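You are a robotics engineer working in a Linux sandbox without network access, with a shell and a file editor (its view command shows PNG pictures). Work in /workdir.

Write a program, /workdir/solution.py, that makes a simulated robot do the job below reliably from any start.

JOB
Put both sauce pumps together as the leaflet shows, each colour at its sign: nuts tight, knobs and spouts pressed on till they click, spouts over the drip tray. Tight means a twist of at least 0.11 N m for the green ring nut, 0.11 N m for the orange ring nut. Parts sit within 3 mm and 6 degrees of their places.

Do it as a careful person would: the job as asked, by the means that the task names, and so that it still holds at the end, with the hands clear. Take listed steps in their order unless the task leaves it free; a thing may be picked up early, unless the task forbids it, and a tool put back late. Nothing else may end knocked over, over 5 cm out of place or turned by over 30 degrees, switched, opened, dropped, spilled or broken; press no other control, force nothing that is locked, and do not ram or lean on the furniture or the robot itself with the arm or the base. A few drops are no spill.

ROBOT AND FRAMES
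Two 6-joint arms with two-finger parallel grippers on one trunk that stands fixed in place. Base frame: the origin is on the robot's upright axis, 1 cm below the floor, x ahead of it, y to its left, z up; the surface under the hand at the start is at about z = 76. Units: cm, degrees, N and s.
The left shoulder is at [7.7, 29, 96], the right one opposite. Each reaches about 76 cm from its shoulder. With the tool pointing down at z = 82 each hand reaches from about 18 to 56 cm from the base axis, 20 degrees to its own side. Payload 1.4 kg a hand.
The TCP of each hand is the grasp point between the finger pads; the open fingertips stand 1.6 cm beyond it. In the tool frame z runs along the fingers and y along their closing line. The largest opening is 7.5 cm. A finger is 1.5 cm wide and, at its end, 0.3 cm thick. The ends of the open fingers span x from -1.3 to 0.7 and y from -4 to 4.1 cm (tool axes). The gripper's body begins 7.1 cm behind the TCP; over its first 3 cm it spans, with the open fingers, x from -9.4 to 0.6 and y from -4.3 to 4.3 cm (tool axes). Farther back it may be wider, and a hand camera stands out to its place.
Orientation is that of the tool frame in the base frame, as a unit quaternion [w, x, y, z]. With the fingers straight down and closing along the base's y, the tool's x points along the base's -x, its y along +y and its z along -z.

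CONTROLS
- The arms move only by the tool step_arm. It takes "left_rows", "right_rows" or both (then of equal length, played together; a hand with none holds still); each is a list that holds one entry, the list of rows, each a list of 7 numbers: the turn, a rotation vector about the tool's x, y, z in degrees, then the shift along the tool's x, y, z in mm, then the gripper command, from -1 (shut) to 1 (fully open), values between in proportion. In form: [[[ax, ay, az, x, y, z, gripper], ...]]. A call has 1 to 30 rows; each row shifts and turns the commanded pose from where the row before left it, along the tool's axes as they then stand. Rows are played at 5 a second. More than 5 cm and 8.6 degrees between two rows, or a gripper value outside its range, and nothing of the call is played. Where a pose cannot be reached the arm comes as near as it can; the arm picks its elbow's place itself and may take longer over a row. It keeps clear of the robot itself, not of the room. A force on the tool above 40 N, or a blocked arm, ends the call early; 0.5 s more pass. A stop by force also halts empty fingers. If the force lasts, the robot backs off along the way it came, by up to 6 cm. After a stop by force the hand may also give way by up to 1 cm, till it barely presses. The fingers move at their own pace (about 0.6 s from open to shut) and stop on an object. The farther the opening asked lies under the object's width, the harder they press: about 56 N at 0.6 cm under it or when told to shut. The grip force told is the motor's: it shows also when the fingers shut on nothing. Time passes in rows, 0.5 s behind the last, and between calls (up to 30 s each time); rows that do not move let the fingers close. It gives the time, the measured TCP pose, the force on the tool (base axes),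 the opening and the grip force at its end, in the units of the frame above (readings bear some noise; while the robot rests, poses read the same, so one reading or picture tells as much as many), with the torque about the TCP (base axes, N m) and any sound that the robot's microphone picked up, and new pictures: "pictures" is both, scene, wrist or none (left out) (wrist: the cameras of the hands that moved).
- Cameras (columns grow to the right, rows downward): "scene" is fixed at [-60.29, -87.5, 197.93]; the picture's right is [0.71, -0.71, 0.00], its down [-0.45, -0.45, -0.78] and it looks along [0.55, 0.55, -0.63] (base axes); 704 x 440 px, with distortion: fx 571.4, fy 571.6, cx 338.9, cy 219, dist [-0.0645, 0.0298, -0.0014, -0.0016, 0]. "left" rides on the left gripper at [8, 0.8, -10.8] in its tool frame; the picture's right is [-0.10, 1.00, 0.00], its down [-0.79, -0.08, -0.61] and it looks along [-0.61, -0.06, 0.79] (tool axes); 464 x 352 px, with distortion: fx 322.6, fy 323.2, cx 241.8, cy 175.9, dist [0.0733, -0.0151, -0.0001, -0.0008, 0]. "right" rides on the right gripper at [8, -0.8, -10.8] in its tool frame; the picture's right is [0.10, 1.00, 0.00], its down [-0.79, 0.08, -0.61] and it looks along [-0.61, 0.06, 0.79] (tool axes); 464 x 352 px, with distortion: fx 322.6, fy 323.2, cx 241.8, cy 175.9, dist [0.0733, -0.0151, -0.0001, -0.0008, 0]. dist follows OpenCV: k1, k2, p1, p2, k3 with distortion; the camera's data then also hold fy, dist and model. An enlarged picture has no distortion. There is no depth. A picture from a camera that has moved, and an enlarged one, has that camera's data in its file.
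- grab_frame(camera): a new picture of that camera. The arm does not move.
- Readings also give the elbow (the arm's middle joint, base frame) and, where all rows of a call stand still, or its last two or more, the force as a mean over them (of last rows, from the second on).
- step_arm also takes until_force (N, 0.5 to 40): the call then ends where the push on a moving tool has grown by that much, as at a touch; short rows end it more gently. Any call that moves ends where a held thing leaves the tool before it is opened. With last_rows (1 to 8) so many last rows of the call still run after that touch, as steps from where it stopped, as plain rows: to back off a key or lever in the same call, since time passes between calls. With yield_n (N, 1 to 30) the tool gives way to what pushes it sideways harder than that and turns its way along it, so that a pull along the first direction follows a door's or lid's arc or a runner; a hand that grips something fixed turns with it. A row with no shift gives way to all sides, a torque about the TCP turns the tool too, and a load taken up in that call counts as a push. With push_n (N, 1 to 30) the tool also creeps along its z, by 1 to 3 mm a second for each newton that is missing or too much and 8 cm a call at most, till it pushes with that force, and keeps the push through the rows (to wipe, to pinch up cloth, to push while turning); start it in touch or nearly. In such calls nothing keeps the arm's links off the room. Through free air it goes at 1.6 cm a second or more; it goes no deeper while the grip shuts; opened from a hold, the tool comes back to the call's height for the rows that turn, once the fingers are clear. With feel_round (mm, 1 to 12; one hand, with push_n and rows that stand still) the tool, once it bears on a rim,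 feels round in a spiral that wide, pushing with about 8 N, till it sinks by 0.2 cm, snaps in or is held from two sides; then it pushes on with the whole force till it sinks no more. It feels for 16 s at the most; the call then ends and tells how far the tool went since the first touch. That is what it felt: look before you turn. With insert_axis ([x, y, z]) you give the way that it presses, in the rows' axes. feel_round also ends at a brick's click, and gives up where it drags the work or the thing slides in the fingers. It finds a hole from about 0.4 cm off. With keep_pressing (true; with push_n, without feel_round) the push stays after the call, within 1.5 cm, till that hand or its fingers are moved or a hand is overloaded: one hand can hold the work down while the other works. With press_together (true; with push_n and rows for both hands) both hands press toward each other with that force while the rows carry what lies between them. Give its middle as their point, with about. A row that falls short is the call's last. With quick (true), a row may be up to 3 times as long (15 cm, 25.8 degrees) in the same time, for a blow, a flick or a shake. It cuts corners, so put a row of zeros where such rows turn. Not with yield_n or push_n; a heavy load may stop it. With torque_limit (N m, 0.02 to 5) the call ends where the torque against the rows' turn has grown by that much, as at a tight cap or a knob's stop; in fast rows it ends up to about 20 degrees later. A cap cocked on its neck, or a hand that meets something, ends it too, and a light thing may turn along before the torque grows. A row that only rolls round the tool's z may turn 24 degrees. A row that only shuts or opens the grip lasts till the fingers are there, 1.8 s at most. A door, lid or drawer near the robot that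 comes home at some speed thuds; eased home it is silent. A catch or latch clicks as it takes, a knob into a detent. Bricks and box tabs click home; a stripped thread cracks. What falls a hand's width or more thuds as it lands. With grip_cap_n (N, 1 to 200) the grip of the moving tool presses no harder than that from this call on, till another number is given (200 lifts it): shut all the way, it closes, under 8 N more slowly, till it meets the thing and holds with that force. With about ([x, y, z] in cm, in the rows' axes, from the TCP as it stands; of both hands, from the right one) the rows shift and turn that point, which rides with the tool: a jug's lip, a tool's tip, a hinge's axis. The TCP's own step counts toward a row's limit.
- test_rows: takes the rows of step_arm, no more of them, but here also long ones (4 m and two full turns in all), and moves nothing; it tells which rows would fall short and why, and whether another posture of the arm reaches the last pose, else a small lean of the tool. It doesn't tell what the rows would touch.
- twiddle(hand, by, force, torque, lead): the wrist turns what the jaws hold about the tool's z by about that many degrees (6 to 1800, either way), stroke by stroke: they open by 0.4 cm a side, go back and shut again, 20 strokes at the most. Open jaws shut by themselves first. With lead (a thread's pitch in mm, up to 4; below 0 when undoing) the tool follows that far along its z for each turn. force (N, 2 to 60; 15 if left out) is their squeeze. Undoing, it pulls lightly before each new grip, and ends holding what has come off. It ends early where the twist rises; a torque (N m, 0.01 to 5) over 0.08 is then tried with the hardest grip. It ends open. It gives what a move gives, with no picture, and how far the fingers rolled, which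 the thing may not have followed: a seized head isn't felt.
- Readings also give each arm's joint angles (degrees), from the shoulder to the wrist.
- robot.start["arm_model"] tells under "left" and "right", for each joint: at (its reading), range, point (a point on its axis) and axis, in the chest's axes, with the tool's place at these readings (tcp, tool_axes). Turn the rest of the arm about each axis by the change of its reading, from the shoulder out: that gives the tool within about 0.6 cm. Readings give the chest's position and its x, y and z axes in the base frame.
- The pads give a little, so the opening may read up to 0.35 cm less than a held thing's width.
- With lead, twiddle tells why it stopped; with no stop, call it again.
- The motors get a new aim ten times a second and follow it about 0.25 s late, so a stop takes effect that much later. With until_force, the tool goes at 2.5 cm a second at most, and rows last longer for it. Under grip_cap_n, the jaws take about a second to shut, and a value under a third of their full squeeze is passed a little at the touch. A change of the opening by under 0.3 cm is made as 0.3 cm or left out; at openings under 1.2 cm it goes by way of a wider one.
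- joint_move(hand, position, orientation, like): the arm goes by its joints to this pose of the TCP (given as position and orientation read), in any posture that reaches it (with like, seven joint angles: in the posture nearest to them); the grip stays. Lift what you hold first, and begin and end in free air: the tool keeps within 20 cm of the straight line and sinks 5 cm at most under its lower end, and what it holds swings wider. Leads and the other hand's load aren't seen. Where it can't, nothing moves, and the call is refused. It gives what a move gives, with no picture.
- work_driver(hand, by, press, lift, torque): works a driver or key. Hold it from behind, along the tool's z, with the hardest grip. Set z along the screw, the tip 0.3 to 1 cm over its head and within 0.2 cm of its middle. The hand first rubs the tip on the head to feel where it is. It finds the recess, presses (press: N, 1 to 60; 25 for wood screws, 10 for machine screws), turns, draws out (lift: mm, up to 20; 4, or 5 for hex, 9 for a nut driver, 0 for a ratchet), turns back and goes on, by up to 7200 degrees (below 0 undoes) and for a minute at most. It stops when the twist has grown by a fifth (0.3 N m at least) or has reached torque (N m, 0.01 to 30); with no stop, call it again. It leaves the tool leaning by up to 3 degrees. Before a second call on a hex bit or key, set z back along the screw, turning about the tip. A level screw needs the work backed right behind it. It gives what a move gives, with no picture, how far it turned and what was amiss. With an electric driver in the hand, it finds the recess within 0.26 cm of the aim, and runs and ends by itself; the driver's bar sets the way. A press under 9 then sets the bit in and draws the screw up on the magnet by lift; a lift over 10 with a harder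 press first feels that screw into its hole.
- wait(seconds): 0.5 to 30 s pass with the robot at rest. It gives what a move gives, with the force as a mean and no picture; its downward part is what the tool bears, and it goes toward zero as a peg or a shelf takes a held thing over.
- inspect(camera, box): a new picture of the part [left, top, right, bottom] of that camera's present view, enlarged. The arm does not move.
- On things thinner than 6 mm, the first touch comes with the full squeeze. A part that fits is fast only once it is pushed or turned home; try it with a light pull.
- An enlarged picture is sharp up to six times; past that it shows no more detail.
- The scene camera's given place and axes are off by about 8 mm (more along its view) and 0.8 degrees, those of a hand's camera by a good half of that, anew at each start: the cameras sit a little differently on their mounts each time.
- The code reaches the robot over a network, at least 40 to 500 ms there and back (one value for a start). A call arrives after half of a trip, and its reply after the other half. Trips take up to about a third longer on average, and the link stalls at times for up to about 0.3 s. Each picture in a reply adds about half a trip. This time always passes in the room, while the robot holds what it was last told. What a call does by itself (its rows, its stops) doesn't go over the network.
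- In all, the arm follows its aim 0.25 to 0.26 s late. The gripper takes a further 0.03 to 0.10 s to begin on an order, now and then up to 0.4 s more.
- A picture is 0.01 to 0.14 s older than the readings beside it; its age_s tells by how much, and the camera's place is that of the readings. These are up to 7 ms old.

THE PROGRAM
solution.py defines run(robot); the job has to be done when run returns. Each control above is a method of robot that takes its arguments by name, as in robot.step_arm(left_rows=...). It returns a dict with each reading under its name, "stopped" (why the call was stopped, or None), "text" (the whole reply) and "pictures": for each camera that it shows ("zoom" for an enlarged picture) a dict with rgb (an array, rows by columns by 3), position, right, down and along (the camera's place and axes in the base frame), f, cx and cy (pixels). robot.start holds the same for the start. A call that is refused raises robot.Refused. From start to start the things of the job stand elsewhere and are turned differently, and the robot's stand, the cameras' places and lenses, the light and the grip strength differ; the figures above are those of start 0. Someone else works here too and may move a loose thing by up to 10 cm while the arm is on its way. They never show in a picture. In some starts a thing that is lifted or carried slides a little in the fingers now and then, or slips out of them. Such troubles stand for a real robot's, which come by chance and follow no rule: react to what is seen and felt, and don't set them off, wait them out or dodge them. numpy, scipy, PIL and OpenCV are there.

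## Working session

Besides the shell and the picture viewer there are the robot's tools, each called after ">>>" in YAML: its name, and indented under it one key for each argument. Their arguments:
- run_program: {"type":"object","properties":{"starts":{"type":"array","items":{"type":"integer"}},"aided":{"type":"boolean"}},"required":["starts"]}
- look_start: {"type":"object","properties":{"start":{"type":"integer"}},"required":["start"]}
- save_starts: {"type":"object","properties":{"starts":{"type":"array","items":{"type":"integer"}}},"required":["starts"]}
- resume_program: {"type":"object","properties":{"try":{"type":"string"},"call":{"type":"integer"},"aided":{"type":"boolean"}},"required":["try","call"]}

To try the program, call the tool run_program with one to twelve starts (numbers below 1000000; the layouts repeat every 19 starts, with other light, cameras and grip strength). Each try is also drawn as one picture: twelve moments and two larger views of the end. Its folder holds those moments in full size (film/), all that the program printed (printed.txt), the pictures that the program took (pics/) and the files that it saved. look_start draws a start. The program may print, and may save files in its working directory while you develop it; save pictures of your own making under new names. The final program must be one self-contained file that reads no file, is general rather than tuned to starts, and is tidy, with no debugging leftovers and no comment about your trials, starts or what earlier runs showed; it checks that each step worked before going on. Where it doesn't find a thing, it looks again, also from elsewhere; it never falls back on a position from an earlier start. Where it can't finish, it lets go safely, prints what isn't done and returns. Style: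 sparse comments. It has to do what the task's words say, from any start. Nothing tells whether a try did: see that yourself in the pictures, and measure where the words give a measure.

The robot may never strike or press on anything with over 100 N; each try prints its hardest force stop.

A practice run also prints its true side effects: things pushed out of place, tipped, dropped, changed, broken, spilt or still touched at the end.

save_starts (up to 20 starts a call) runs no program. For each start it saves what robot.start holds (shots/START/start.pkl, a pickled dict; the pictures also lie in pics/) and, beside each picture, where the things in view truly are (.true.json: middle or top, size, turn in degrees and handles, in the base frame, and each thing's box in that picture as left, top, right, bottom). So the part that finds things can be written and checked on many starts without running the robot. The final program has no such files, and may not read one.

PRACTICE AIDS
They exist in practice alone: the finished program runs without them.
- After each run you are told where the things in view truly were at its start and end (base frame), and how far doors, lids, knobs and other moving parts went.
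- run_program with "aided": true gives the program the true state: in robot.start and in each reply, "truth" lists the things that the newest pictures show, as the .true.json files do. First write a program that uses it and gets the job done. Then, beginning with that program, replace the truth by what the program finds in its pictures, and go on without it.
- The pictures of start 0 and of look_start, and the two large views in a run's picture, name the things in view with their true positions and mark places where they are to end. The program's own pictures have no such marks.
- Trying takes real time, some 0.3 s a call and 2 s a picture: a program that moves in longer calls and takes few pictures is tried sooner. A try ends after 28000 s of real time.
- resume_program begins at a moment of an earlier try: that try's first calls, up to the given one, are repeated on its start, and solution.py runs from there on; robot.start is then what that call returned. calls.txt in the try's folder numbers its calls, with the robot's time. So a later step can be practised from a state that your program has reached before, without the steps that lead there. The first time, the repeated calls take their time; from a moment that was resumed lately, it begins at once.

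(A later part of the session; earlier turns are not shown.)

```bash
cd /workdir && cat src/g_parts.py src/h_scene.py src/i_plan.py
```

```text
# ---------------------------------------------------------------- the parts

@dataclasses.dataclass
class Grip:
    """Where the finger pads can take a part."""
    z: float
    width: float
    x: float = 0.0
    every: int = 15        # degrees between the sides from which they can come
    penalty: float = 0.0


@dataclasses.dataclass
class Kind:
    name: str
    shape: object
    spot: tuple            # where to look for it first on the left tray
    grips: list
    period: int            # degrees after which it looks the same; 0 if round
    mouth: tuple           # the part, and the point of it, that it meets first
    seat: tuple            # the part, and the point of it, where its foot ends up
    loose: tuple = (0.03, 0.03, 0.3, 1.5)    # its play in the seat
    recess: float = 0.0    # how far above its foot it meets the mouth
    release: float = 0.0   # height above the seat at which it is let go
    accuracy: float = 0.08
    squeeze: float = 30.0
    fixing: str = "rests"
    wobble: float = 0.3    # degrees by which it may lean as it stands
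    wiggle: float = 0.0    # degrees by which it is twisted out of a snug holder


JAR_GRIPS = [Grip(6.6, 5.6, x, 180) for x in (-4.2, -2.5, 2.5, 4.2)]
LID_GRIPS = [Grip(1.5, 5.8, x, 180) for x in (-4, -2.4, -0.8, 0.8, 2.4, 4)] + [Grip(2.6, 2.36, SOCKET_X, penalty=25)]
BALL_GRIPS = [Grip(1.22, 1.6), Grip(1.38, 1.6, penalty=15), Grip(1.52, 1.6, penalty=30)]
KINDS = [
    Kind("jar", jar_shape, (12, -4.8), JAR_GRIPS, 180, ("pocket", 0, 4.6), ("pocket", 0, 0.85),
         loose=(0.13, 0.03, 0.2, 1)),
    Kind("lid", lid_shape, (12, 5.7), LID_GRIPS, 360, ("jar", 0, 8.5), ("jar", 0, 7.78),
         loose=(0.12, 0.03, 0.2, 1)),
    Kind("barrel", barrel_shape, (0, -6.8), [Grip(9.4, 3.0)], 90, ("lid", HOLE_X, 1.5), ("lid", HOLE_X, -6.35)),
    Kind("ball", ball_shape, (-9, -7.3), BALL_GRIPS, 0, ("barrel", 0, 9.7), ("barrel", 0, 0.6),
         release=9.45, accuracy=0.15, squeeze=15, fixing="sinks"),
    Kind("spring", spring_shape, (-9, -1.8), [Grip(3.3, 2.2)], 0, ("barrel", 0, 9.7), ("barrel", 0, 2.3),
         release=5.5, fixing="sinks"),
    Kind("piston", piston_shape, (0, 0), [Grip(6.6, 1.0)], 0, ("barrel", 0, 9.7), ("barrel", 0, 6.35),
         loose=(0.05, 0.1, 5, 1), release=0.2),
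    Kind("nut", nut_shape, (-9, 9.7), [Grip(1.25, 3.95)], 0, ("piston", 0, 8.5), ("barrel", 0, 8.53),
         recess=1.3, release=0.95, fixing="screws"),
    Kind("collar", collar_shape, (-9, 3.7), [Grip(1.25, 2.2)], 0, ("piston", 0, 8.5), ("nut", 0, 1.7),
         loose=(0.07, 0.03, 0.3, 1), release=0.1),
    Kind("knob", knob_shape, (-3.5, 5.2), [Grip(1.3, 3.4)], 0, ("piston", 0, 8.5), ("piston", 0, 7.3),
         release=0.4, squeeze=55, fixing="clicks"),
    Kind("spout", spout_shape, (2.5, 10.4), [Grip(4.4, 1.16, every=180)], 360, ("lid", SOCKET_X, 2.8), ("lid", SOCKET_X, 1.5),
         loose=(0.03, 0.03, 0.5, 3), release=0.4, squeeze=55, fixing="clicks", wobble=1.6, wiggle=14),
]

# how a part may lie or lean after a fall, and where it can be taken as it lies
FALLEN = {
    "barrel": ([turn(Y, 86.2), turn(Y, 17), turn(Y, 17) @ turn(Z, 45), turn(Y, 60)], [Grip(z, 3.0) for z in (9.3, 6, 4, 1.5)]),
    "spring": ([turn(Y, 90)], [Grip(3.1, 2.2), Grip(1.5, 2.2)]),
    "piston": ([turn(Y, tilt) for tilt in (95, 18, 42, 68)], [Grip(6.4, 1), Grip(7.7, 1, penalty=9), Grip(4.2, 1), Grip(0.7, 2.24)]),
    "collar": ([turn(Y, 90)], [Grip(1.1, 2.2)]),
    "spout": ([turn(X, 90), turn(X, -90)], [Grip(2.9, 1.16), Grip(3.6, 1.16)]),
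}


class Part(Frame):
    def __init__(self, pump, kind):
        spot = shift(kind.spot[0], pump.arm.side * kind.spot[1])
        super().__init__(pump.arm.world, f"{pump.name} {kind.name}", pump.tray, spot, play(0.15, 0.02, kind.wobble, 1.5),
                         kind.shape(pump.colour))
        self.pump, self.kind, self.arm = pump, kind, pump.arm
        self.height, self.spin, self.home = self.shape.cloud[:, 2].max(), 0, shift(kind.seat[1], 0, kind.seat[2])
        self.origin, self.grasp, self.width, self.spare, self.higher = self.pose(), np.eye(4), kind.grips[0].width, 1.6, 0.0
        self.lost, self.faint, self.fast, self.done = kind.name == "ball", False, False, False
        self.attempts, self.doubts, self.vain_searches, self.vain_grasps, self.turned, self.resisted = 0, 0, 0, [], 0, False
        falls, self.side_grips = FALLEN.get(kind.name, ((), ()))
        self.falls = [self.resting(R) for R in falls]

    def resting(self, R):
        points = apply(R, self.shape.cloud)
        return shift(*-(points.min(0) + points.max(0))[:2] / 2, -points[:, 2].min()) @ R

    def set_down(self, T):
        unsteady = tilt_of(T) > 8 or T[2, 3] > self.world.table.T[2, 3] + 4
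        sigma = play(0.3, 0.3, 7, 5) if unsteady else play(0.3, 0.1, self.kind.wobble, 5)
        self.put(self.world.table, inv(self.world.table.T) @ T, sigma, pose(self.shape.cloud.mean(0), T[:3, :3].T))
        self.lost = False

    def doubt_depth(self, to_eye, share):
        """One view tells little of how high a fallen part lies, except that it is above the floor."""
        if tilt_of(self.pose()) > 8:
            sunk = (self.world.floor(self.points()[:, :2]) - self.points())[:, 2].max()
            self.T = pose(to_eye / to_eye[2] * np.clip(sunk, 0, 0.6)) @ self.T
            self.loosen(share * play(0.12, 0.25, 4, 2), pose(self.shape.cloud.mean(0), self.pose()[:3, :3].T))

    def lose(self, T):
        self.set_down(T)
        self.lost = True

    def hopeless(self):
        return self.attempts > 11 or self.vain_searches > 3

    def held(self):
        return self.parent is self.arm.tool

    def gripped(self):
        return -0.55 < self.arm.width - self.width < 0.17

    def depth(self):
        return self.mouth()[2] - self.seat()[2, 3]

    def points(self):
        return apply(self.pose(), self.shape.cloud)

    def hidden(self, T):
        others = [thing for thing in self.world.things() if thing is not self and not thing.rests_on(self.arm.tool)]
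        points = self.points()
        return not self.arm.overlooks(T, points[points[:, 2] > points[:, 2].max() - 2].mean(0), others)

    def base(self):
        return self.pump.parts[self.kind.seat[0]]

    def seat(self):
        return self.base().pose() @ self.home

    def settle_in(self):
        """From now on the part belongs to its seat and no longer to the hand."""
        kind = self.kind
        rise = kind.release if kind.fixing in ("screws", "clicks") and not self.fast else 0
        askew = wrap(self.spin, kind.period) if kind.period else 0
        self.grasp, self.spin, self.fast = turn(Z, self.spin) @ inv(self.T), 0, self.fast or kind.fixing == "screws"
        self.put(self.base(), self.home @ shift(z=rise) @ turn(Z, askew), play(*kind.loose))

    def hand(self, angle, rise):
        return self.seat() @ shift(z=rise) @ turn(Z, angle) @ self.grasp

    def rattle(self):
        self.T = nudged(self.home, 0.6 * between(self.home, self.T))
        self.world.fade(self.at, 0.6, 0.8 * play(*self.kind.loose))

    def rise(self):
        return apply(inv(self.seat()), self.pose()[:3, 3])[2]

    def on_way(self, height):
        """Straight over the mouth till it has entered, then toward the seat."""
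        x, y, depth = apply(inv(self.seat()), self.mouth())
        share = np.clip(height / max(depth - self.kind.recess - 0.6, 0.3), 0, 1)
        return self.seat() @ shift(x * share, y * share, height) @ turn(Z, self.spin)

    def miss(self):
        return norm(self.pose()[:3, 3] - self.on_way(self.rise())[:3, 3])

    def skew(self):
        return abs(yaw_of(inv(self.on_way(0)) @ self.pose())) * bool(self.kind.period)

    def mouth(self):
        name, x, z = self.kind.mouth
        return apply(self.pump.parts[name].pose(), (x, 0, z))


class Pump:
    def __init__(self, name, colour, arm, layout, station):
        self.name, self.colour, self.arm = name, colour, arm
        place = shift(-2.5, 22.5 * arm.side, 0.5)
        self.tray = Frame(arm.world, name + " tray", layout, place, play(2, 0.02, 0.05, 4), tray_shape(arm.side))
        self.tray.lost = True
        self.parts = {kind.name: Part(self, kind) for kind in KINDS}
        self.parts["pocket"] = Frame(arm.world, name + " pocket", station, shift(POCKET_X, POCKET_Y * arm.side), play())


# ---------------------------------------------------------------- finding things

GLIMPSED, SEEN, SURE = 0.3, 0.44, 0.6


def disc(centre, radius, step):
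    offsets = np.mgrid[-radius:radius:step, -radius:radius:step].reshape(2, -1).T
    return centre[:2] + offsets[norm(offsets) < radius]


class Scene:
    def __init__(self, robot):
        self.world = World()
        self.arms = [Arm(robot, self.world, hand) for hand in SIDE]
        self.arms[0].partner, self.arms[1].partner = self.arms[::-1]
        layout = Frame(self.world, "layout", self.world.table, shift(44, 3), play(10, 0, 0, 7))
        self.station = Frame(self.world, "station", layout, shift(), play(2, 0, 0, 3), station_shape())
        self.stand = Frame(self.world, "leaflet stand", layout, shift(), play(), stand_shape())
        self.station.lost = True
        self.pumps = [Pump("green", GREEN, self.arms[0], layout, self.station),
                      Pump("orange", ORANGE, self.arms[1], layout, self.station)]
        self.parts = [pump.parts[kind.name] for kind in KINDS for pump in self.pumps]

    def fit(self, picture, group=None, change=None):
        others = [thing for thing in self.world.things() if not thing.rests_on(picture.camera.parent)]
        return self.world.fit([picture], [thing for thing in others if group and not thing.rests_on(group)], change)

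    def look(self, arm, points=None, group=None):
        fit = self.fit(arm.picture(points), group)
        self.world.accept(fit)
        return fit

    def sees(self, arm, part, border=2.5):
        fit = self.fit(arm.picture(part.points(), border))
        if fit.proof(part) > (SEEN / 2 if part.faint else SEEN):
            self.world.accept(fit)
            return fit
        return None

    def finds(self, arm, part):
        fit = self.fit(arm.picture(part.points(), 2.5))
        belief = self.world.belief(fit, part)
        if belief > SEEN:
            self.world.accept(fit)
        return belief * (belief > SEEN)

    def likeliest(self, part, poses, sigma, pictures, about=np.eye(4)):
        """Puts a part where it best explains the pictures: as it is, unless one of the poses does clearly better."""
        best = self.world.fit(pictures), part.T, self.world.P.copy()
        score = best[0].score(part) + 0.12
        for T in poses if score < 0.72 else ():
            part.put(part.parent, T, sigma, about)
            fit = self.world.fit(pictures)
            if fit.score(part) > score:
                best, score = (fit, T, self.world.P.copy()), fit.score(part)
            if score > 0.72:
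                break
        fit, part.T, self.world.P = best
        return fit

    def face(self, arm, target, swing=0, lean=5, distance=32, row=0.42):
        arm.travel(arm.viewpoint(target, distance, arm.heading(target) + arm.side * swing, lean, row))

    def sight_fingers(self, arm, tray):
        """Finds how the camera sits on its hand, from the fingertips seen against the tray."""
        skip = [thing for thing in self.world.things() if thing.parent is not arm.tool]
        arm.opening, arm.sighted = 5.0, True
        for x, swing in ((-6, 0), (-8, 25), (-3, -25)):
            self.face(arm, apply(tray.pose(), (x, 0, 0)), swing, 0, 30, 0.85)
            picture, changes = arm.picture(), np.zeros((25, len(self.world.P)))
            changes[:, arm.camera.at][:, :2] = list(itertools.product(np.linspace(-0.8, 0.8, 5), repeat=2))
            fit = max((self.world.fit([picture], skip, change, 0.3) for change in changes), key=lambda f: f.score(arm.tool))
            if fit.score(arm.tool) > 0.4:
                self.world.accept(fit)
                return
        raise Trouble(f"the {arm.hand} camera does not show its fingertips")

    def spot(self, arm, thing, radius):
        """Looks for a tray or the station when the camera's own place is still in doubt."""
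        picture, T, was_lost = arm.picture(), thing.pose(), thing.lost
        thing.lost = False
        xy = disc(T[:3, 3], radius, radius / 28)
        turns = [turn(Z, yaw_of(T) + angle) for angle in range(-16, 17, 4)]
        guesses = self.world.sightings(picture, thing, np.c_[xy, np.full(len(xy), T[2, 3])], turns, radius / 28, 4)
        fits = [self.fit(picture, thing, self.world.guess(picture, thing, guess)) for _, guess in guesses]
        scores = [fit.score(thing) for fit in fits]
        if max(scores) < 0.45:
            thing.lost = was_lost
            return False
        self.world.accept(fits[np.argmax(scores)])
        return True

    def find(self, arm, thing, radius):
        for x, y, swing in ((-2, 0, 0), (-9, 8, 10), (-9, -8, -10), (7, 0, 20), (-2, 0, -25)):
            self.face(arm, apply(thing.pose(), (x, y, 2)), swing, distance=36)
            if self.spot(arm, thing, radius):
                return
        raise Trouble(f"the {thing.name} was not found")

    def survey(self):
        for arm in self.arms:
            arm.opening = 1.5
            arm.move(tool_pose((27, arm.side * 27, 104), 0, 12))
        for pump in self.pumps:
            arm, tray, outlines = pump.arm, pump.tray, []
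            self.find(arm, tray, 24)
            self.sight_fingers(arm, tray)
            arm.opening = FULL_OPENING
            for x, swing, lean in ((0, 0, 0), (-4, 35, 10), (8, 0, 20), (-4, -30, 5)):
                self.face(arm, apply(tray.pose(), (x, 0, 2)), swing, lean)
                outlines += self.look(arm, group=tray).outlines
            for part in self.parts:
                if part.parent is tray:
                    part.lost = np.median([o.support for o in outlines if o.thing is part] or [0]) < GLIMPSED
            self.find(arm, self.station, 10)
            self.park(arm)
        for part in sorted(self.parts, key=lambda part: -part.height):
            if part.lost:
                self.seek(part)
        self.share_out([pump.parts["ball"] for pump in self.pumps])

    def share_out(self, twins):
        """Of two parts that are alike, each pump gets the one on its side."""
        left, right = (part.pose() for part in twins)
        if left[1, 3] < right[1, 3] and not any(part.lost for part in twins):
            for part, T in zip(twins, (right, left)):
                part.set_down(T)

    def tour(self, part):
        """Views from which to search: round where a part was last known to be, then over all of the table."""
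        last = part.pose()[:3, 3]
        for x, y, swing in ((-2, -2, 0), (-11, 0, 20), (0, -2, 35), (-2, -12, 0), (-3, 10, -20), (12, -2, -20)):
            yield part.arm, last[:2] + [x, part.arm.side * y], swing, disc(last, 20, 0.25)
        for arm, (x, y, swing) in itertools.product((part.arm, part.arm.partner), (
                (-12, 4, 0), (-12, 24, -20), (0, 16, 30), (0, 36, 0), (14, 28, 20), (14, 10, -25), (-20, 14, 20))):
            target = apply(self.station.pose(), (x, arm.side * y, 0))
            yield arm, target[:2], swing, disc(target, 25, 0.25)

    def seek(self, part, but=()):
        """Searches for a part; a doubtful find counts only when further views have shown no better one."""
        last, tried, best, part.faint = part.pose(), 2 * list(but), (0, None), False
        for number, view in enumerate(self.tour(part)):
            with contextlib.suppress(Trouble):
                proof = self.search(part, last, tried, *view)
                if proof > max(SURE - 0.02 * number, best[0]):
                    return True
                best = max(best, (proof, part.pose()), key=lambda find: find[0])
            if best[0] > max(SURE - 0.02 * number, 0):
                part.set_down(best[1])
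                return True
        part.lose(last)
        part.vain_searches += 1
        return False

    def search(self, part, last, tried, arm, target, swing, places):
        part.lost = True
        self.park(arm.partner)
        arm.opening = FULL_OPENING
        self.face(arm, self.world.floor(target[None])[0], swing, 5, 36, 0.55)
        picture = arm.picture()
        self.world.accept(self.fit(picture))
        for T in self.candidates(picture, part, places, last):
            if sum(norm(between(T, earlier)) < 0.6 for earlier in tried) < 2:
                tried.append(T)
                part.set_down(T)
                if belief := self.finds(arm, part):
                    return (belief + self.see_again(arm, part)) / 2
        return 0

    def see_again(self, arm, part):
        """Makes sure of a find from another side."""
        middle = part.points().mean(0)
        first = unit(arm.camera.pose()[:3, 3] - middle)
        part.doubt_depth(first, 1)
        for swing, lean in ((-30, 20), (35, 20), (0, 0)):
            T = arm.viewpoint(middle, 27, arm.heading(middle) + arm.side * swing, lean, 0.6)
            if norm(unit((T @ arm.camera.T)[:3, 3] - middle) - first) > 0.2 or not swing:
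                arm.travel(T)
                self.world.accept(self.world.fit([arm.picture()], [part]))
                if belief := self.finds(arm, part):
                    part.doubt_depth(unit(arm.camera.pose()[:3, 3] - middle), 0.5)
                    return belief
        raise Trouble(f"that was not the {part.name}")

    def candidates(self, picture, part, xy, last):
        """The poses at which a picture may show a lost part: standing, then fallen, the likeliest first."""
        def sightings(posture, period, count):
            turns = [turn(Z, angle) @ posture for angle in range(0, period or 1, 6)]
            part.lost = False
            return [T for _, T in self.world.sightings(picture, part, places, turns, 0.25, count)
                    if self.world.gap(apply(T, part.shape.cloud), others) > -0.45]

        def ranked(poses):
            found = []
            for T in poses:
                part.set_down(T)
                fit = self.fit(picture)
                found.append((self.world.belief(fit, part) + GLIMPSED * (T is last), part.locate(fit.change, {})[0]))
            return [T for score, T in sorted(found, key=lambda entry: -entry[0])[:4] if score > 0.85 * GLIMPSED]

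        others, places = [thing for thing in [self.station, *self.parts] if thing.known()], self.world.floor(xy)
        places = places[picture.holds(picture.project(apply(inv(picture.camera.pose()), places + part.height / 3 * Z)))]
        if len(places):
            yield from ranked(sightings(np.eye(4), part.kind.period, 5) + [last, part.seat()])
            yield from ranked([T for posture in part.falls for T in sightings(posture, 360, 4)])

    def parking(self, arm):
        return tool_pose((28, arm.side * max(34, 34 + arm.side * self.station.pose()[1, 3] / 2), 102), 0, 12)

    def park(self, arm):
        if norm(between(arm.goal(), self.parking(arm))) > 3:
            arm.travel(self.parking(arm))

    def stand_by(self, arm, target, swing=0):
        """Takes a hand out of the other's way, to where it sees the work from the side."""
        arm.opening = FULL_OPENING
        arm.travel(arm.viewpoint(target, 39, yaw_of(self.station.pose()) - (68 + swing) * arm.side, 25, 0.9))

    def unmoved(self, arm, thing):
        """Looks whether a tray or the station still stands where it did, and finds it anew if not."""
        fit = self.fit(arm.picture())
        if fit.score(thing) > 0.45:
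            self.world.accept(fit)
            return True
        before = thing.pose()
        thing.loosen(play(5, 0, 0, 10))
        if not self.spot(arm, thing, 12):
            self.park(arm.partner)
            self.find(arm, thing, 14)
            return False
        return norm(between(before, thing.pose())) < 1


# ---------------------------------------------------------------- choosing a grasp

Plan = collections.namedtuple("Plan", "cost arm grasp width goal spare", defaults=[None])
FINGER_RIM = np.r_[np.linspace((0.8, -1.6), (0.65, 1.6), 9), [(0.2, 1.6), (-0.3, 1.6)], np.linspace((-0.75, 1.6), (-4.1, -2.1), 12)]


def finger_rims(openings):
    return [(x, side * opening / 2, z) for x, z in FINGER_RIM for opening in openings for side in (1, -1)]


def remembered(method):
    """Keeps a planner's results for each arm and pose."""
    def lookup(self, arm, T, *more):
        key = method, arm, (T.round(2) + 0.0).tobytes(), more
        if key not in self.results:
            self.results[key] = method(self, arm, T, *more)
        return self.results[key]
    return lookup


class Planner:
    """Finds a grasp with which a part can be both taken and put where it is to go."""

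    def __init__(self, scene, part):
        self.scene, self.part, self.results = scene, part, {}
        moving = [thing for thing in scene.world.things() if thing is part or any(thing.rests_on(arm.tool) for arm in scene.arms)]
        self.things, self.cloud = [thing for thing in scene.world.things() if thing not in moving], part.arm.obstacles(moving)

    def grasps(self, start):
        part, best, leans, offsets = self.part, 15, range(-30, 66, 5), [(0, 0)]
        if lies(start):
            best, leans, offsets = 65, [*range(45, 96, 5), 105, 120, *range(-120, -59, 15)], [(0, 0), (0, -0.25), (0, -0.5)]
        elif isinstance(part.shape, Sphere):
            offsets = [(0, 0), (0.3, 0), (-0.3, 0)]
        for grip in part.side_grips if lies(start) else part.kind.grips:
            for yaw, lean, (x, z) in itertools.product(range(0, 360, grip.every), leans, offsets):
                grasp = tool_pose((grip.x, 0, grip.z), yaw, lean) @ shift(x, 0, z - part.higher) @ inv(PAD)
                _, slant, upward = (start @ grasp)[2, :3]
                if upward < -0.4 and abs(slant) < 0.6 and not (lies(start) and self.fouls(grasp, grip.width)):
                    cost = grip.penalty + abs(lean - best) - min(lean, 0) + 60 * abs(slant) + 30 * np.hypot(x, z)
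                    yield cost + 7 * abs(grip.x) + 2 * grip.x * np.cos(np.radians(yaw)), grasp, grip.width

    def fouls(self, grasp, width):
        rims = apply(grasp, finger_rims([width + 0.25]))
        return any(solid.distance(rims).min() < 0 for solid in self.part.shape.solids)

    @remembered
    def effort(self, arm, T, lift, twist):
        """How awkward it is for the hand to be at T, to rise from there and to twist either way."""
        heading = arm.heading(T[:3, 3])
        swing = abs(wrap(yaw_of(T @ turn(Z, 90)) - 90 - heading))
        leans_back = T[2, 0] > 0.1
        if swing > 110 or twist and leans_back or arm.margin(T) < 1:
            return np.inf
        if heading * arm.side < -35 and arm.apart(T, self.scene.parking(arm.partner)) < 22:
            return np.inf
        pad = pose((T @ PAD)[:3, 3])
        margin = min(map(arm.margin, [raised(T, lift)] + [pad @ turn(Z, a) @ inv(pad) @ T for a in {-twist, 0, twist}]))
        stretch = np.degrees(STRETCHED - arm.tool.joints(raised(T, lift))[2]) + 6
        return swing / 5 + 2 * max(0, 15 - margin) + 0.6 * max(0, stretch) if margin > 1 else np.inf

    @remembered
    def room(self, arm, T, width, spare):
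        """The least gap to anything else while the hand comes down to T and shuts."""
        swept = finger_rims(np.linspace(width + 0.25, width + spare + 0.6, 5))
        gap = self.scene.world.gap(apply(T, swept), self.things)
        for up, wider in ((0, spare), (3.5, 2 * spare)):
            gap = min(gap, arm.room(raised(T, up), self.cloud, min(width + wider, FULL_OPENING))) if gap > 0 else gap
        return gap if gap <= 0 or arm.clears_trunk([raised(T, up) for up in (8, 4, 0)], 0.5) else 0

    def risk(self, arm, T):
        """The cost of a grasp that the camera cannot watch or that is like one which has failed."""
        alike = sum(norm(between(T, earlier) * [1, 1, 1, 4, 4, 4]) < 1.6 for earlier in self.part.vain_grasps)
        return 30 * alike + 25 * (not arm.overlooks(raised(T, 3), (T @ PAD)[:3, 3], self.things))

    def carry(self, start, goals, lift, twist=0):
        plans = []
        for (cost, grasp, width), arm in itertools.product(self.grasps(start), self.scene.arms):
            cost += self.effort(arm, start @ grasp, 8, self.part.kind.wiggle * (not lies(start)))
            if cost < np.inf:
                cost += self.risk(arm, start @ grasp) + 45 * (arm is not self.part.pump.arm)
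                plans += [Plan(cost + self.effort(arm, goal @ grasp, lift, twist), arm, grasp, width, goal) for goal in goals]
        offers = [(plan._replace(cost=plan.cost + cramped, spare=spare), gap) for plan in plans if plan.cost < np.inf
                  for gap, spare, cramped in ((0.2, 1.6, 0), (0.15, 1.0, 40), (0, 1.0, 100))]
        for plan, gap in sorted(offers, key=lambda offer: offer[0].cost):
            if all(self.room(plan.arm, T @ plan.grasp, plan.width, plan.spare) > gap for T in (start, plan.goal)):
                return plan
        return None

    def to_seat(self, start):
        """A spout that lies is first just stood in its socket, whichever way it then points."""
        part, kind = self.part, self.part.kind
        spins = range(-90, 91, 15) if kind.period == 360 and lies(start) else range(0, 360, kind.period or 15)
        height = kind.release + 0.3 * (kind.fixing == "sinks" and lies(start))
        goals = [part.seat() @ shift(z=height) @ turn(Z, spin) for spin in spins]
        return self.carry(start, goals, part.depth() + 2 - height, 24 * (kind.fixing == "screws"))

    def vacant(self, place, posture):
        around, own = apply(inv(place), self.cloud), apply(posture, self.part.shape.cloud)[:, :2]
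        around = around[around[:, 2] > 0.25, :2]
        return not ((around > own.min(0) - 0.6) & (around < own.max(0) + 0.6)).all(1).any()

    def to_stopover(self):
        """A way to a free place from which the part can be taken on to its seat."""
        part, start, period = self.part, self.part.pose(), self.part.kind.period
        posture, yaws, spins = np.eye(4), (0, 30, -30, 90, -90) if period > 90 else (0,), range(0, 360, period or 15)
        if lies(start):
            posture, yaws, spins = max(part.falls, key=lambda T: T[2, :3] @ start[2, :3]), (90, -90, 0, 50, -50, 120, -120), (0,)
        places = [self.scene.station.pose() @ shift(-13.9, y) for y in (0, -4, 4)]
        for y, x, pump in itertools.product(range(-8, 11, 3), (-4, -8, 0, 4, 8, 12), self.scene.pumps):
            places.append(pump.tray.pose() @ shift(x, pump.arm.side * y))
        for place, yaw in itertools.product(places, yaws) if self.carry(start, [start], 5) else ():
            if self.vacant(place @ turn(Z, yaw), posture):
                rest = place @ turn(Z, yaw) @ posture
                plan = self.carry(start, [rest @ turn(Z, spin) for spin in spins], 5)
                if plan and self.to_seat(rest):
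                    return plan
        return None
```

```bash
cd /workdir && cat src/a_geometry.py src/b_shapes.py
```

```text
"""Puts both sauce pumps together, guided by the two hand cameras."""
import collections
import contextlib
import copy
import dataclasses
import functools
import itertools

import cv2
import numpy as np
from scipy.spatial import ConvexHull
from scipy.spatial.transform import Rotation

X, Y, Z = np.eye(3)
SIDE = {"left": 1, "right": -1}
ANY, SHINY, GREY, BROWN, GREEN, ORANGE = range(6)
CHROMA = np.array([[np.nan, np.nan], [np.nan, np.nan], [0.08, -0.13], [0.33, -0.38], [-0.55, -0.7], [0.72, -0.7]])


# ---------------------------------------------------------------- poses (4 x 4, cm)

def norm(v):
    return np.linalg.norm(v, axis=-1)


def unit(v):
    v = np.asarray(v, float)
    return v / np.maximum(norm(v), 1e-9)[..., None]


def pose(p=(0, 0, 0), R=None):
    T = np.eye(4)
    T[:3, 3] = p
    if R is not None:
        T[:3, :3] = R
    return T


def shift(x=0.0, y=0.0, z=0.0):
    return pose((x, y, z))


def exp_rot(w):
    return cv2.Rodrigues(np.array(w, float))[0]


def log_rot(R):
    return Rotation.from_matrix(R).as_rotvec()


def turn(axis, degrees):
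    return pose(R=exp_rot(np.radians(degrees) * axis))


def inv(T):
    return pose(-T[:3, :3].T @ T[:3, 3], T[:3, :3].T)


def apply(T, points):
    return np.asarray(points, float) @ T[:3, :3].T + T[:3, 3]


def nudged(T, d):
    """T shifted by d[:3] and turned by d[3:] (radians), in its own axes."""
    return T @ pose(d[:3], exp_rot(d[3:]))


def between(A, B):
    D = inv(A) @ B
    return np.r_[D[:3, 3], log_rot(D[:3, :3])]


def adjoint(T):
    R = T[:3, :3]
    return np.block([[R, np.cross(T[:3, 3], R.T).T], [np.zeros((3, 3)), R]])


def play(xy=0.0, z=0.0, tilt=0.0, yaw=0.0):
    """Standard deviations of a pose."""
    return np.r_[xy, xy, z, np.radians([tilt, tilt, yaw])]


def yaw_of(T):
    return np.degrees(np.arctan2(T[1, 0], T[0, 0]))


def tilt_of(T):
    return np.degrees(np.arccos(np.clip(T[2, 2], -1, 1)))


def lies(T):
    return tilt_of(T) > 50


def wrap(angle, period=360.0):
    return (angle + period / 2) % period - period / 2


def ring(r, z, n, x=0.0, y=0.0):
    a = 2 * np.pi * (np.arange(n) + 0.5) / n
    return np.c_[x + r * np.cos(a), y + r * np.sin(a), np.full(n, z)]


def corners(x0, x1, y0, y1, z):
    return np.array([[x0, y0, z], [x1, y0, z], [x1, y1, z], [x0, y1, z]], float)


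# ---------------------------------------------------------------- shapes

class Solid:
    """A convex body, kept as the planes of its faces."""

    def __init__(self, points, material=ANY):
        self.points, self.material = np.array(points, float), material
        hull = ConvexHull(self.points)
        low, high = self.points.min(0), self.points.max(0)
        bounds = np.r_[np.c_[np.eye(3), -high], np.c_[-np.eye(3), low]]
        self.planes = np.unique(np.r_[hull.equations, bounds].round(5), axis=0)
        self.faces = self.points[hull.simplices]
        self.centre, self.radius = (low + high) / 2, norm(high - low) / 2

    def distance(self, points):
        return (points @ self.planes[:, :3].T + self.planes[:, 3]).max(-1)

    def depth(self, eye, rays, grow):
        """How far each ray goes before it meets the body."""
        depth = np.full(len(rays), np.inf)
        way = self.centre - eye
        near = way @ way - (rays @ way) ** 2 < (self.radius + grow) ** 2
        if near.any():
            rate = rays[near] @ self.planes[:, :3].T + 1e-12
            t = (grow[near, None] - self.planes[:, :3] @ eye - self.planes[:, 3]) / rate
            enter, leave = np.where(rate < 0, t, 0).max(1), np.where(rate > 0, t, np.inf).min(1)
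            depth[near] = np.where((enter > 3) & (enter < leave), enter, np.inf)
        return depth

    def surface(self, step):
        for a, b, c in self.faces:
            n = int(max(norm(b - a), norm(c - a)) / step) + 1
            i, j = np.nonzero(np.add.outer(range(n + 1), range(n + 1)) <= n)
            yield a + np.outer(i / n, b - a) + np.outer(j / n, c - a)


class Shape:
    """Edges to match in pictures, and solids for hiding and clearance.

    What is added takes on the present material, slack (how ill defined an edge
    is, in cm) and shade (1 where it is brighter inside the edge, -1 darker)."""

    def __init__(self, material=ANY, spacing=0.15):
        self.material, self.spacing, self.slack, self.shade = material, spacing, 0.02, 0
        self.samples, self.solids, self.curves = np.zeros((0, 12)), [], 0
        self.fringe, self.floors, self.wiry = 0.0, [], False

    def cloud(self):
        points = np.vstack([patch for solid in self.solids for patch in solid.surface(0.7)])
        return points[np.unique(points // 0.5, axis=0, return_index=True)[1]]

    def add(self, points, along, radius=0.0, slope=0.0, side=0.0):
        rows = np.zeros((len(points), 12))
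        rows[:, :3], rows[:, 3:6], rows[:, 6], rows[:, 7] = points, unit(along), radius, slope
        rows[:, 8:] = side, self.curves, self.slack, self.shade
        self.samples = np.r_[self.samples, rows]
        self.curves += 1

    def spread(self, a, b, trim):
        a, b = np.array(a, float), np.array(b, float)
        end = unit(b - a) * trim
        return np.linspace(a + end, b - end, max(2, int(norm(b - a) / self.spacing)))

    def line(self, a, b, trim=0.15):
        self.add(self.spread(a, b, trim), np.subtract(b, a))

    def frame(self, x0, x1, y0, y1, z, trim=0.15):
        c = corners(x0, x1, y0, y1, z)
        for i in range(4):
            self.line(c[i - 1], c[i], trim)

    def posts(self, x0, x1, y0, y1, z0, z1, trim=0.12):
        for a, b in zip(corners(x0, x1, y0, y1, z0), corners(x0, x1, y0, y1, z1)):
            self.line(a, b, trim)

    def circle(self, r, z, x=0.0, y=0.0):
        n = max(24, int(2 * np.pi * r / 0.15))
        self.add(ring(r, z, n, x, y), np.cross(Z, ring(1, 0, n)))

    def hole(self, r, z, x=0.0):
        self.shade = -1
        self.circle(r, z, x)
        self.shade = 0

    def limbs(self, centres, along, radius, slope=0.0):
        for side in (1, -1):
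            self.add(centres, along, radius, slope, side)

    def body(self, *points):
        self.solids.append(Solid(np.vstack(points), self.material))

    def box(self, x0, x1, y0, y1, z0, z1):
        self.body(corners(x0, x1, y0, y1, z0), corners(x0, x1, y0, y1, z1))

    def floor(self, x0, x1, y0, y1, z0, z1):
        self.box(x0, x1, y0, y1, z0, z1)
        self.floors.append(((x0, y0), (x1, y1), z1))

    def walls(self, x0, x1, y0, y1, z0, z1, thick, short=0.0):
        self.box(x0, x0 + thick, y0 + short, y1 - short, z0, z1)
        self.box(x1 - thick, x1, y0 + short, y1 - short, z0, z1)
        self.box(x0 + short, x1 - short, y0, y0 + thick, z0, z1)
        self.box(x0 + short, x1 - short, y1 - thick, y1, z0, z1)

    def cone(self, r0, z0, r1, z1, x=0.0, y=0.0, outline=True):
        self.body(ring(r0, z0, 16, x, y), ring(r1, z1, 16, x, y))
        if outline:
            centres = self.spread((x, y, z0), (x, y, z1), 0.1)
            self.limbs(centres, Z, np.interp(centres[:, 2], [z0, z1], [r0, r1]), (r0 - r1) / (z1 - z0))

    def cylinder(self, r, z0, z1, x=0.0, y=0.0, outline=True):
        self.cone(r, z0, r, z1, x, y, outline)

    def edges(self, eye):
        """Points, tangents and a mask of the edges that exist as seen from eye."""
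        s = self.samples
        points, along, radius, slope, side = s[:, :3], s[:, 3:6], s[:, 6:7], s[:, 7:8], s[:, 8:9]
        height = ((eye - points) * along).sum(1, keepdims=True)
        out = eye - points - height * along
        cos = (radius - slope * height) / np.maximum(norm(out), 1e-6)[:, None]
        real = np.abs(cos[:, 0]) < 0.98
        cos = np.clip(cos, -1, 1)
        normal = cos * unit(out) + side * np.sqrt(1 - cos ** 2) * np.cross(along, unit(out))
        return points + radius * normal, unit(along - slope * normal), real


class Sphere(Shape):
    def __init__(self, radius):
        super().__init__()
        self.radius = radius
        self.circle(radius, 0)
        for self.material, levels in ((ANY, (-80, -40, 0, 40)), (SHINY, (40, 60, 80))):
            self.body(*[ring(radius * np.cos(a), radius * (1 + np.sin(a)), 8) for a in np.radians(levels)])

    def edges(self, eye):
        view = eye - self.radius * Z
        sin = self.radius / norm(view)
        u = unit(np.cross(view, [0.3, 0.9, -0.3]))
        axes = np.array([u, np.cross(unit(view), u), unit(view)])
        points = self.radius * (Z + sin * unit(view)) + np.sqrt(1 - sin ** 2) * self.samples[:, :3] @ axes
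        return points, self.samples[:, 3:6] @ axes, np.ones(len(points), bool)


POCKET_X, POCKET_Y, HOLE_X, SOCKET_X = 3.4, 4.8, 2.2, -4.0
TRUNK = np.array([16.0, 44.0, 86.0])


def station_shape():
    s = Shape(spacing=0.3)
    s.floor(-10.1, 10.1, -9.2, 9.2, 0, 0.85)
    s.floor(-9.4, -3.8, -8.6, 8.6, 0.85, 1.47)
    s.shade, bars = 1, 1.06 * np.arange(-7, 8)
    for way, end in ((1, -4.25), (-1, -8.85)):
        s.add([[end, y, 1.47] for y in bars], way * Y)
        s.add([[x, y - 0.165 * way, 1.47] for y in bars for x in (-8.3, -6.5, -4.8)], way * X)
    s.shade, s.slack = 0, 0.05
    for y, colour in ((POCKET_Y, GREEN), (-POCKET_Y, ORANGE)):
        pocket = POCKET_X - 6.5, POCKET_X + 6.5, y - 3.3, y + 3.3
        s.material = ANY
        s.walls(*pocket, 0.85, 4.5, 0.3)
        s.frame(*pocket, 4.5, 0.3)
        s.posts(*pocket, 0.85, 4.5, 0.4)
        s.material = colour
        s.box(-3.14, -3.1, y - 3, y + 3, 2.26, 4.26)
        s.line((-3.14, y - 3, 2.26), (-3.14, y + 3, 2.26))
    return s


def trunk_shape():
    s, (x, y, z) = Shape(), TRUNK
    s.fringe = 0.4
    s.box(x - 7, x, -y, y, z - 6, z)
    return s


def stand_shape():
    s = Shape()
    s.body(corners(16.8, 20, -24, 24, 13.3), corners(16.8, 20, -24, 24, 15.5), corners(26, 27, -24, 24, 42))
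    s.box(29, 30, -24, 24, 0, 13.3)
    return s


def tray_shape(side):
    s = Shape(BROWN, 0.6)
    for x, y, r, z in ((0, -6.8, 2.0, 1.2), (0, 0, 1.6, 1.0), (2.5, 10.4, 1.01, 2.4), (-9, -7.3, 1.02, 0.3)):
        s.cylinder(r, 0, z, x, side * y, z > 0.5)
        s.circle(r, z, x, side * y)
    outline = -14.0, 20.75, *sorted([-11.25 * side, 13.67 * side])
    s.slack = 0.1
    s.floor(*outline, -0.5, 0)
    s.walls(*outline, 0, 0.85, 0.4)
    s.frame(*outline, 0.85, 2)
    s.frame(*outline, -0.4, 2)
    return s


def jar_shape(colour):
    s = Shape(GREY, 0.25)
    s.walls(-6, 6, -2.8, 2.8, 0, 8.5, 0.3, 0.2)
    s.floor(-5.8, 5.8, -2.6, 2.6, 0, 8.3)
    for foot in corners(-5.72, 5.72, -2.52, 2.52, 0):
        s.limbs(s.spread(foot, foot + 8.5 * Z, 0.4), Z, 0.28)
    s.shade = 1
    s.frame(-6, 6, -2.8, 2.8, 8.5, 0.4)
    s.shade = -1
    s.frame(-5.7, 5.7, -2.5, 2.5, 8.5, 0.3)
    s.shade, s.slack = 0, 0.06
    s.frame(-6, 6, -2.8, 2.8, 0.12, 0.5)
    return s


def lid_shape(colour):
    s = Shape(colour)
    plate = -6.1, 6.1, -2.9, 2.9
    s.floor(*plate, 0.72, 1.5)
    s.box(-5.5, 5.5, -2.3, 2.3, 0, 0.72)
    s.frame(*plate, 0.72)
    s.frame(*plate, 1.5)
    s.posts(*plate, 0.72, 1.5)
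    s.hole(1.56, 1.5, HOLE_X)
    for x in (HOLE_X - 2.4, HOLE_X + 2.1):
        s.box(x, x + 0.3, -2, 2, 1.5, 1.9)
    s.cylinder(1.18, 1.5, 2.8, SOCKET_X)
    s.circle(1.18, 1.5, SOCKET_X)
    s.circle(1.18, 2.8, SOCKET_X)
    return s


def barrel_shape(colour):
    s = Shape()
    s.cylinder(1.5, 0.22, 7.9)
    s.circle(1.5, 0.22)
    s.material = colour
    s.box(-2, 2, -2, 2, 7.9, 8.32)
    s.frame(-2, 2, -2, 2, 7.9)
    s.frame(-2, 2, -2, 2, 8.32)
    s.cylinder(1.49, 8.32, 9.68)
    s.circle(1.49, 8.32)
    s.circle(1.49, 9.68)
    s.hole(1.18, 9.68)
    return s


def ball_shape(colour):
    return Sphere(0.8)


def spring_shape(colour):
    s = Shape(SHINY)
    s.wiry, s.slack, s.shade = True, 0.04, 1
    s.cylinder(1.08, 0, 4.0, outline=False)
    for z, way in ((0.05, 1), (3.95, -1)):
        s.circle(1.1, z)
        s.add(s.spread((0, 0, 0), (0, 0, 4), 0.2), way * Z, 1.09, 0, 1)
    return s


def piston_shape(colour):
    s = Shape(colour)
    s.cylinder(1.12, 0.1, 1.25)
    s.circle(1.12, 0.1)
    s.circle(1.12, 1.25)
    s.material = ANY
    s.cylinder(0.5, 1.4, 8.35)
    s.cone(0.5, 8.35, 0.35, 8.5, outline=False)
    s.circle(0.5, 8.35)
    s.circle(0.35, 8.5)
    return s


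def nut_shape(colour):
    s = Shape(colour)
    s.hole(0.54, 1.7)
    s.slack = 0.04
    s.cylinder(1.95, 0, 1.7)
    for z in (0.08, 1.2, 1.66):
        s.circle(1.95, z)
    return s


def collar_shape(colour):
    s = Shape(GREY)
    s.cylinder(1.1, 0, 1.6)
    s.circle(1.1, 0.08)
    s.shade = 1
    s.circle(1.1, 1.6)
    s.hole(0.62, 1.6)
    return s


def knob_shape(colour):
    s = Shape(colour)
    s.cylinder(1.69, 0.2, 1.93)
    s.circle(1.69, 0.24)
    s.circle(1.69, 1.93)
    arc = np.linspace(0.05, 0.52, 12)
    radii, heights = 3.27 * np.sin(arc), 3.27 * np.cos(arc) - 0.87
    s.limbs(np.outer(heights, Z), Z, radii, 1 / np.tan(arc))
    s.body(ring(1.69, 1.93, 16), ring(1.1, 2.21, 16), ring(0.4, 2.37, 16))
    return s


def spout_shape(colour):
    s = Shape()
    s.cylinder(0.58, 0.15, 4.55)
    s.circle(0.58, 0.15)
    s.limbs(s.spread((-1.08, 0, 5.6), (-3.92, 0, 5.6), 0), X, 0.58)
    s.body(ring(0.58, -1.08, 12, 5.6)[:, ::-1], ring(0.58, -3.92, 12, 5.6)[:, ::-1])
    arc = np.linspace(0.1, np.pi / 2 - 0.1, 8)
    for x, way in ((-1.08, 1), (-3.92, -1)):
        out, along = np.c_[way * np.cos(arc), 0 * arc, np.sin(arc)], np.c_[-way * np.sin(arc), 0 * arc, np.cos(arc)]
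        s.limbs([x, 0, 4.52] + 1.08 * out, along, 0.58)
        s.body(ring(0.55, x, 12, 5.6)[:, ::-1], ring(0.55, 4.55, 12, x + 1.08 * way))
    s.material = colour
    s.cylinder(0.69, 3.76, 4.62, -5)
    s.cone(0.42, 3.17, 0.69, 3.76, -5)
    s.circle(0.69, 4.62, -5)
    s.circle(0.42, 3.17, -5)
    return s


def finger_shape(side):
    def section(x0, x1, thick, z):
        return corners(x0, x1, 0, side * thick, z)

    s = Shape()
    s.body(section(-0.75, 0.65, 0.3, 1.6), section(-4.1, 0.8, 0.8, -2.1))
    s.body(section(-4.1, 0.8, 0.8, -2.1), section(-7.2, 0.9, 1.8, -4.7))
    s.body(section(-7.2, 0.9, 1.8, -4.7), section(-9.3, 0.9, 2.1, -5.4), section(-9.3, 0.9, 2.4, -6.4))
    s.shade, s.fringe = -side, 0.3
    outline = np.array([[0.76, 0.64, -1.1], [0.65, 0.26, 1.6], [0.65, 0, 1.6], [-0.75, 0, 1.6], [-2.4, 0.05, -0.2]])
    for a, b in zip(outline * [1, side, 1], outline[1:] * [1, side, 1]):
        s.line(a, b, 0.1)
    return s


def hand_shape():
    s = Shape()
    s.fringe = 0.5
    s.box(-9.4, 0.8, -4.3, 4.3, -8.2, -6.2)
    s.cylinder(3.0, -15, -8.2, -4.4, outline=False)
    s.box(-2, 8, -1.8, 1.8, -13, -11.4)
    s.body(ring(1.6, -2, 8, 8.8, -11.6)[:, [0, 2, 1]], ring(1.6, 2, 8, 8.8, -11.6)[:, [0, 2, 1]])
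    s.cylinder(7.0, -20, -14.5, -4.4, outline=False)
    return s
```

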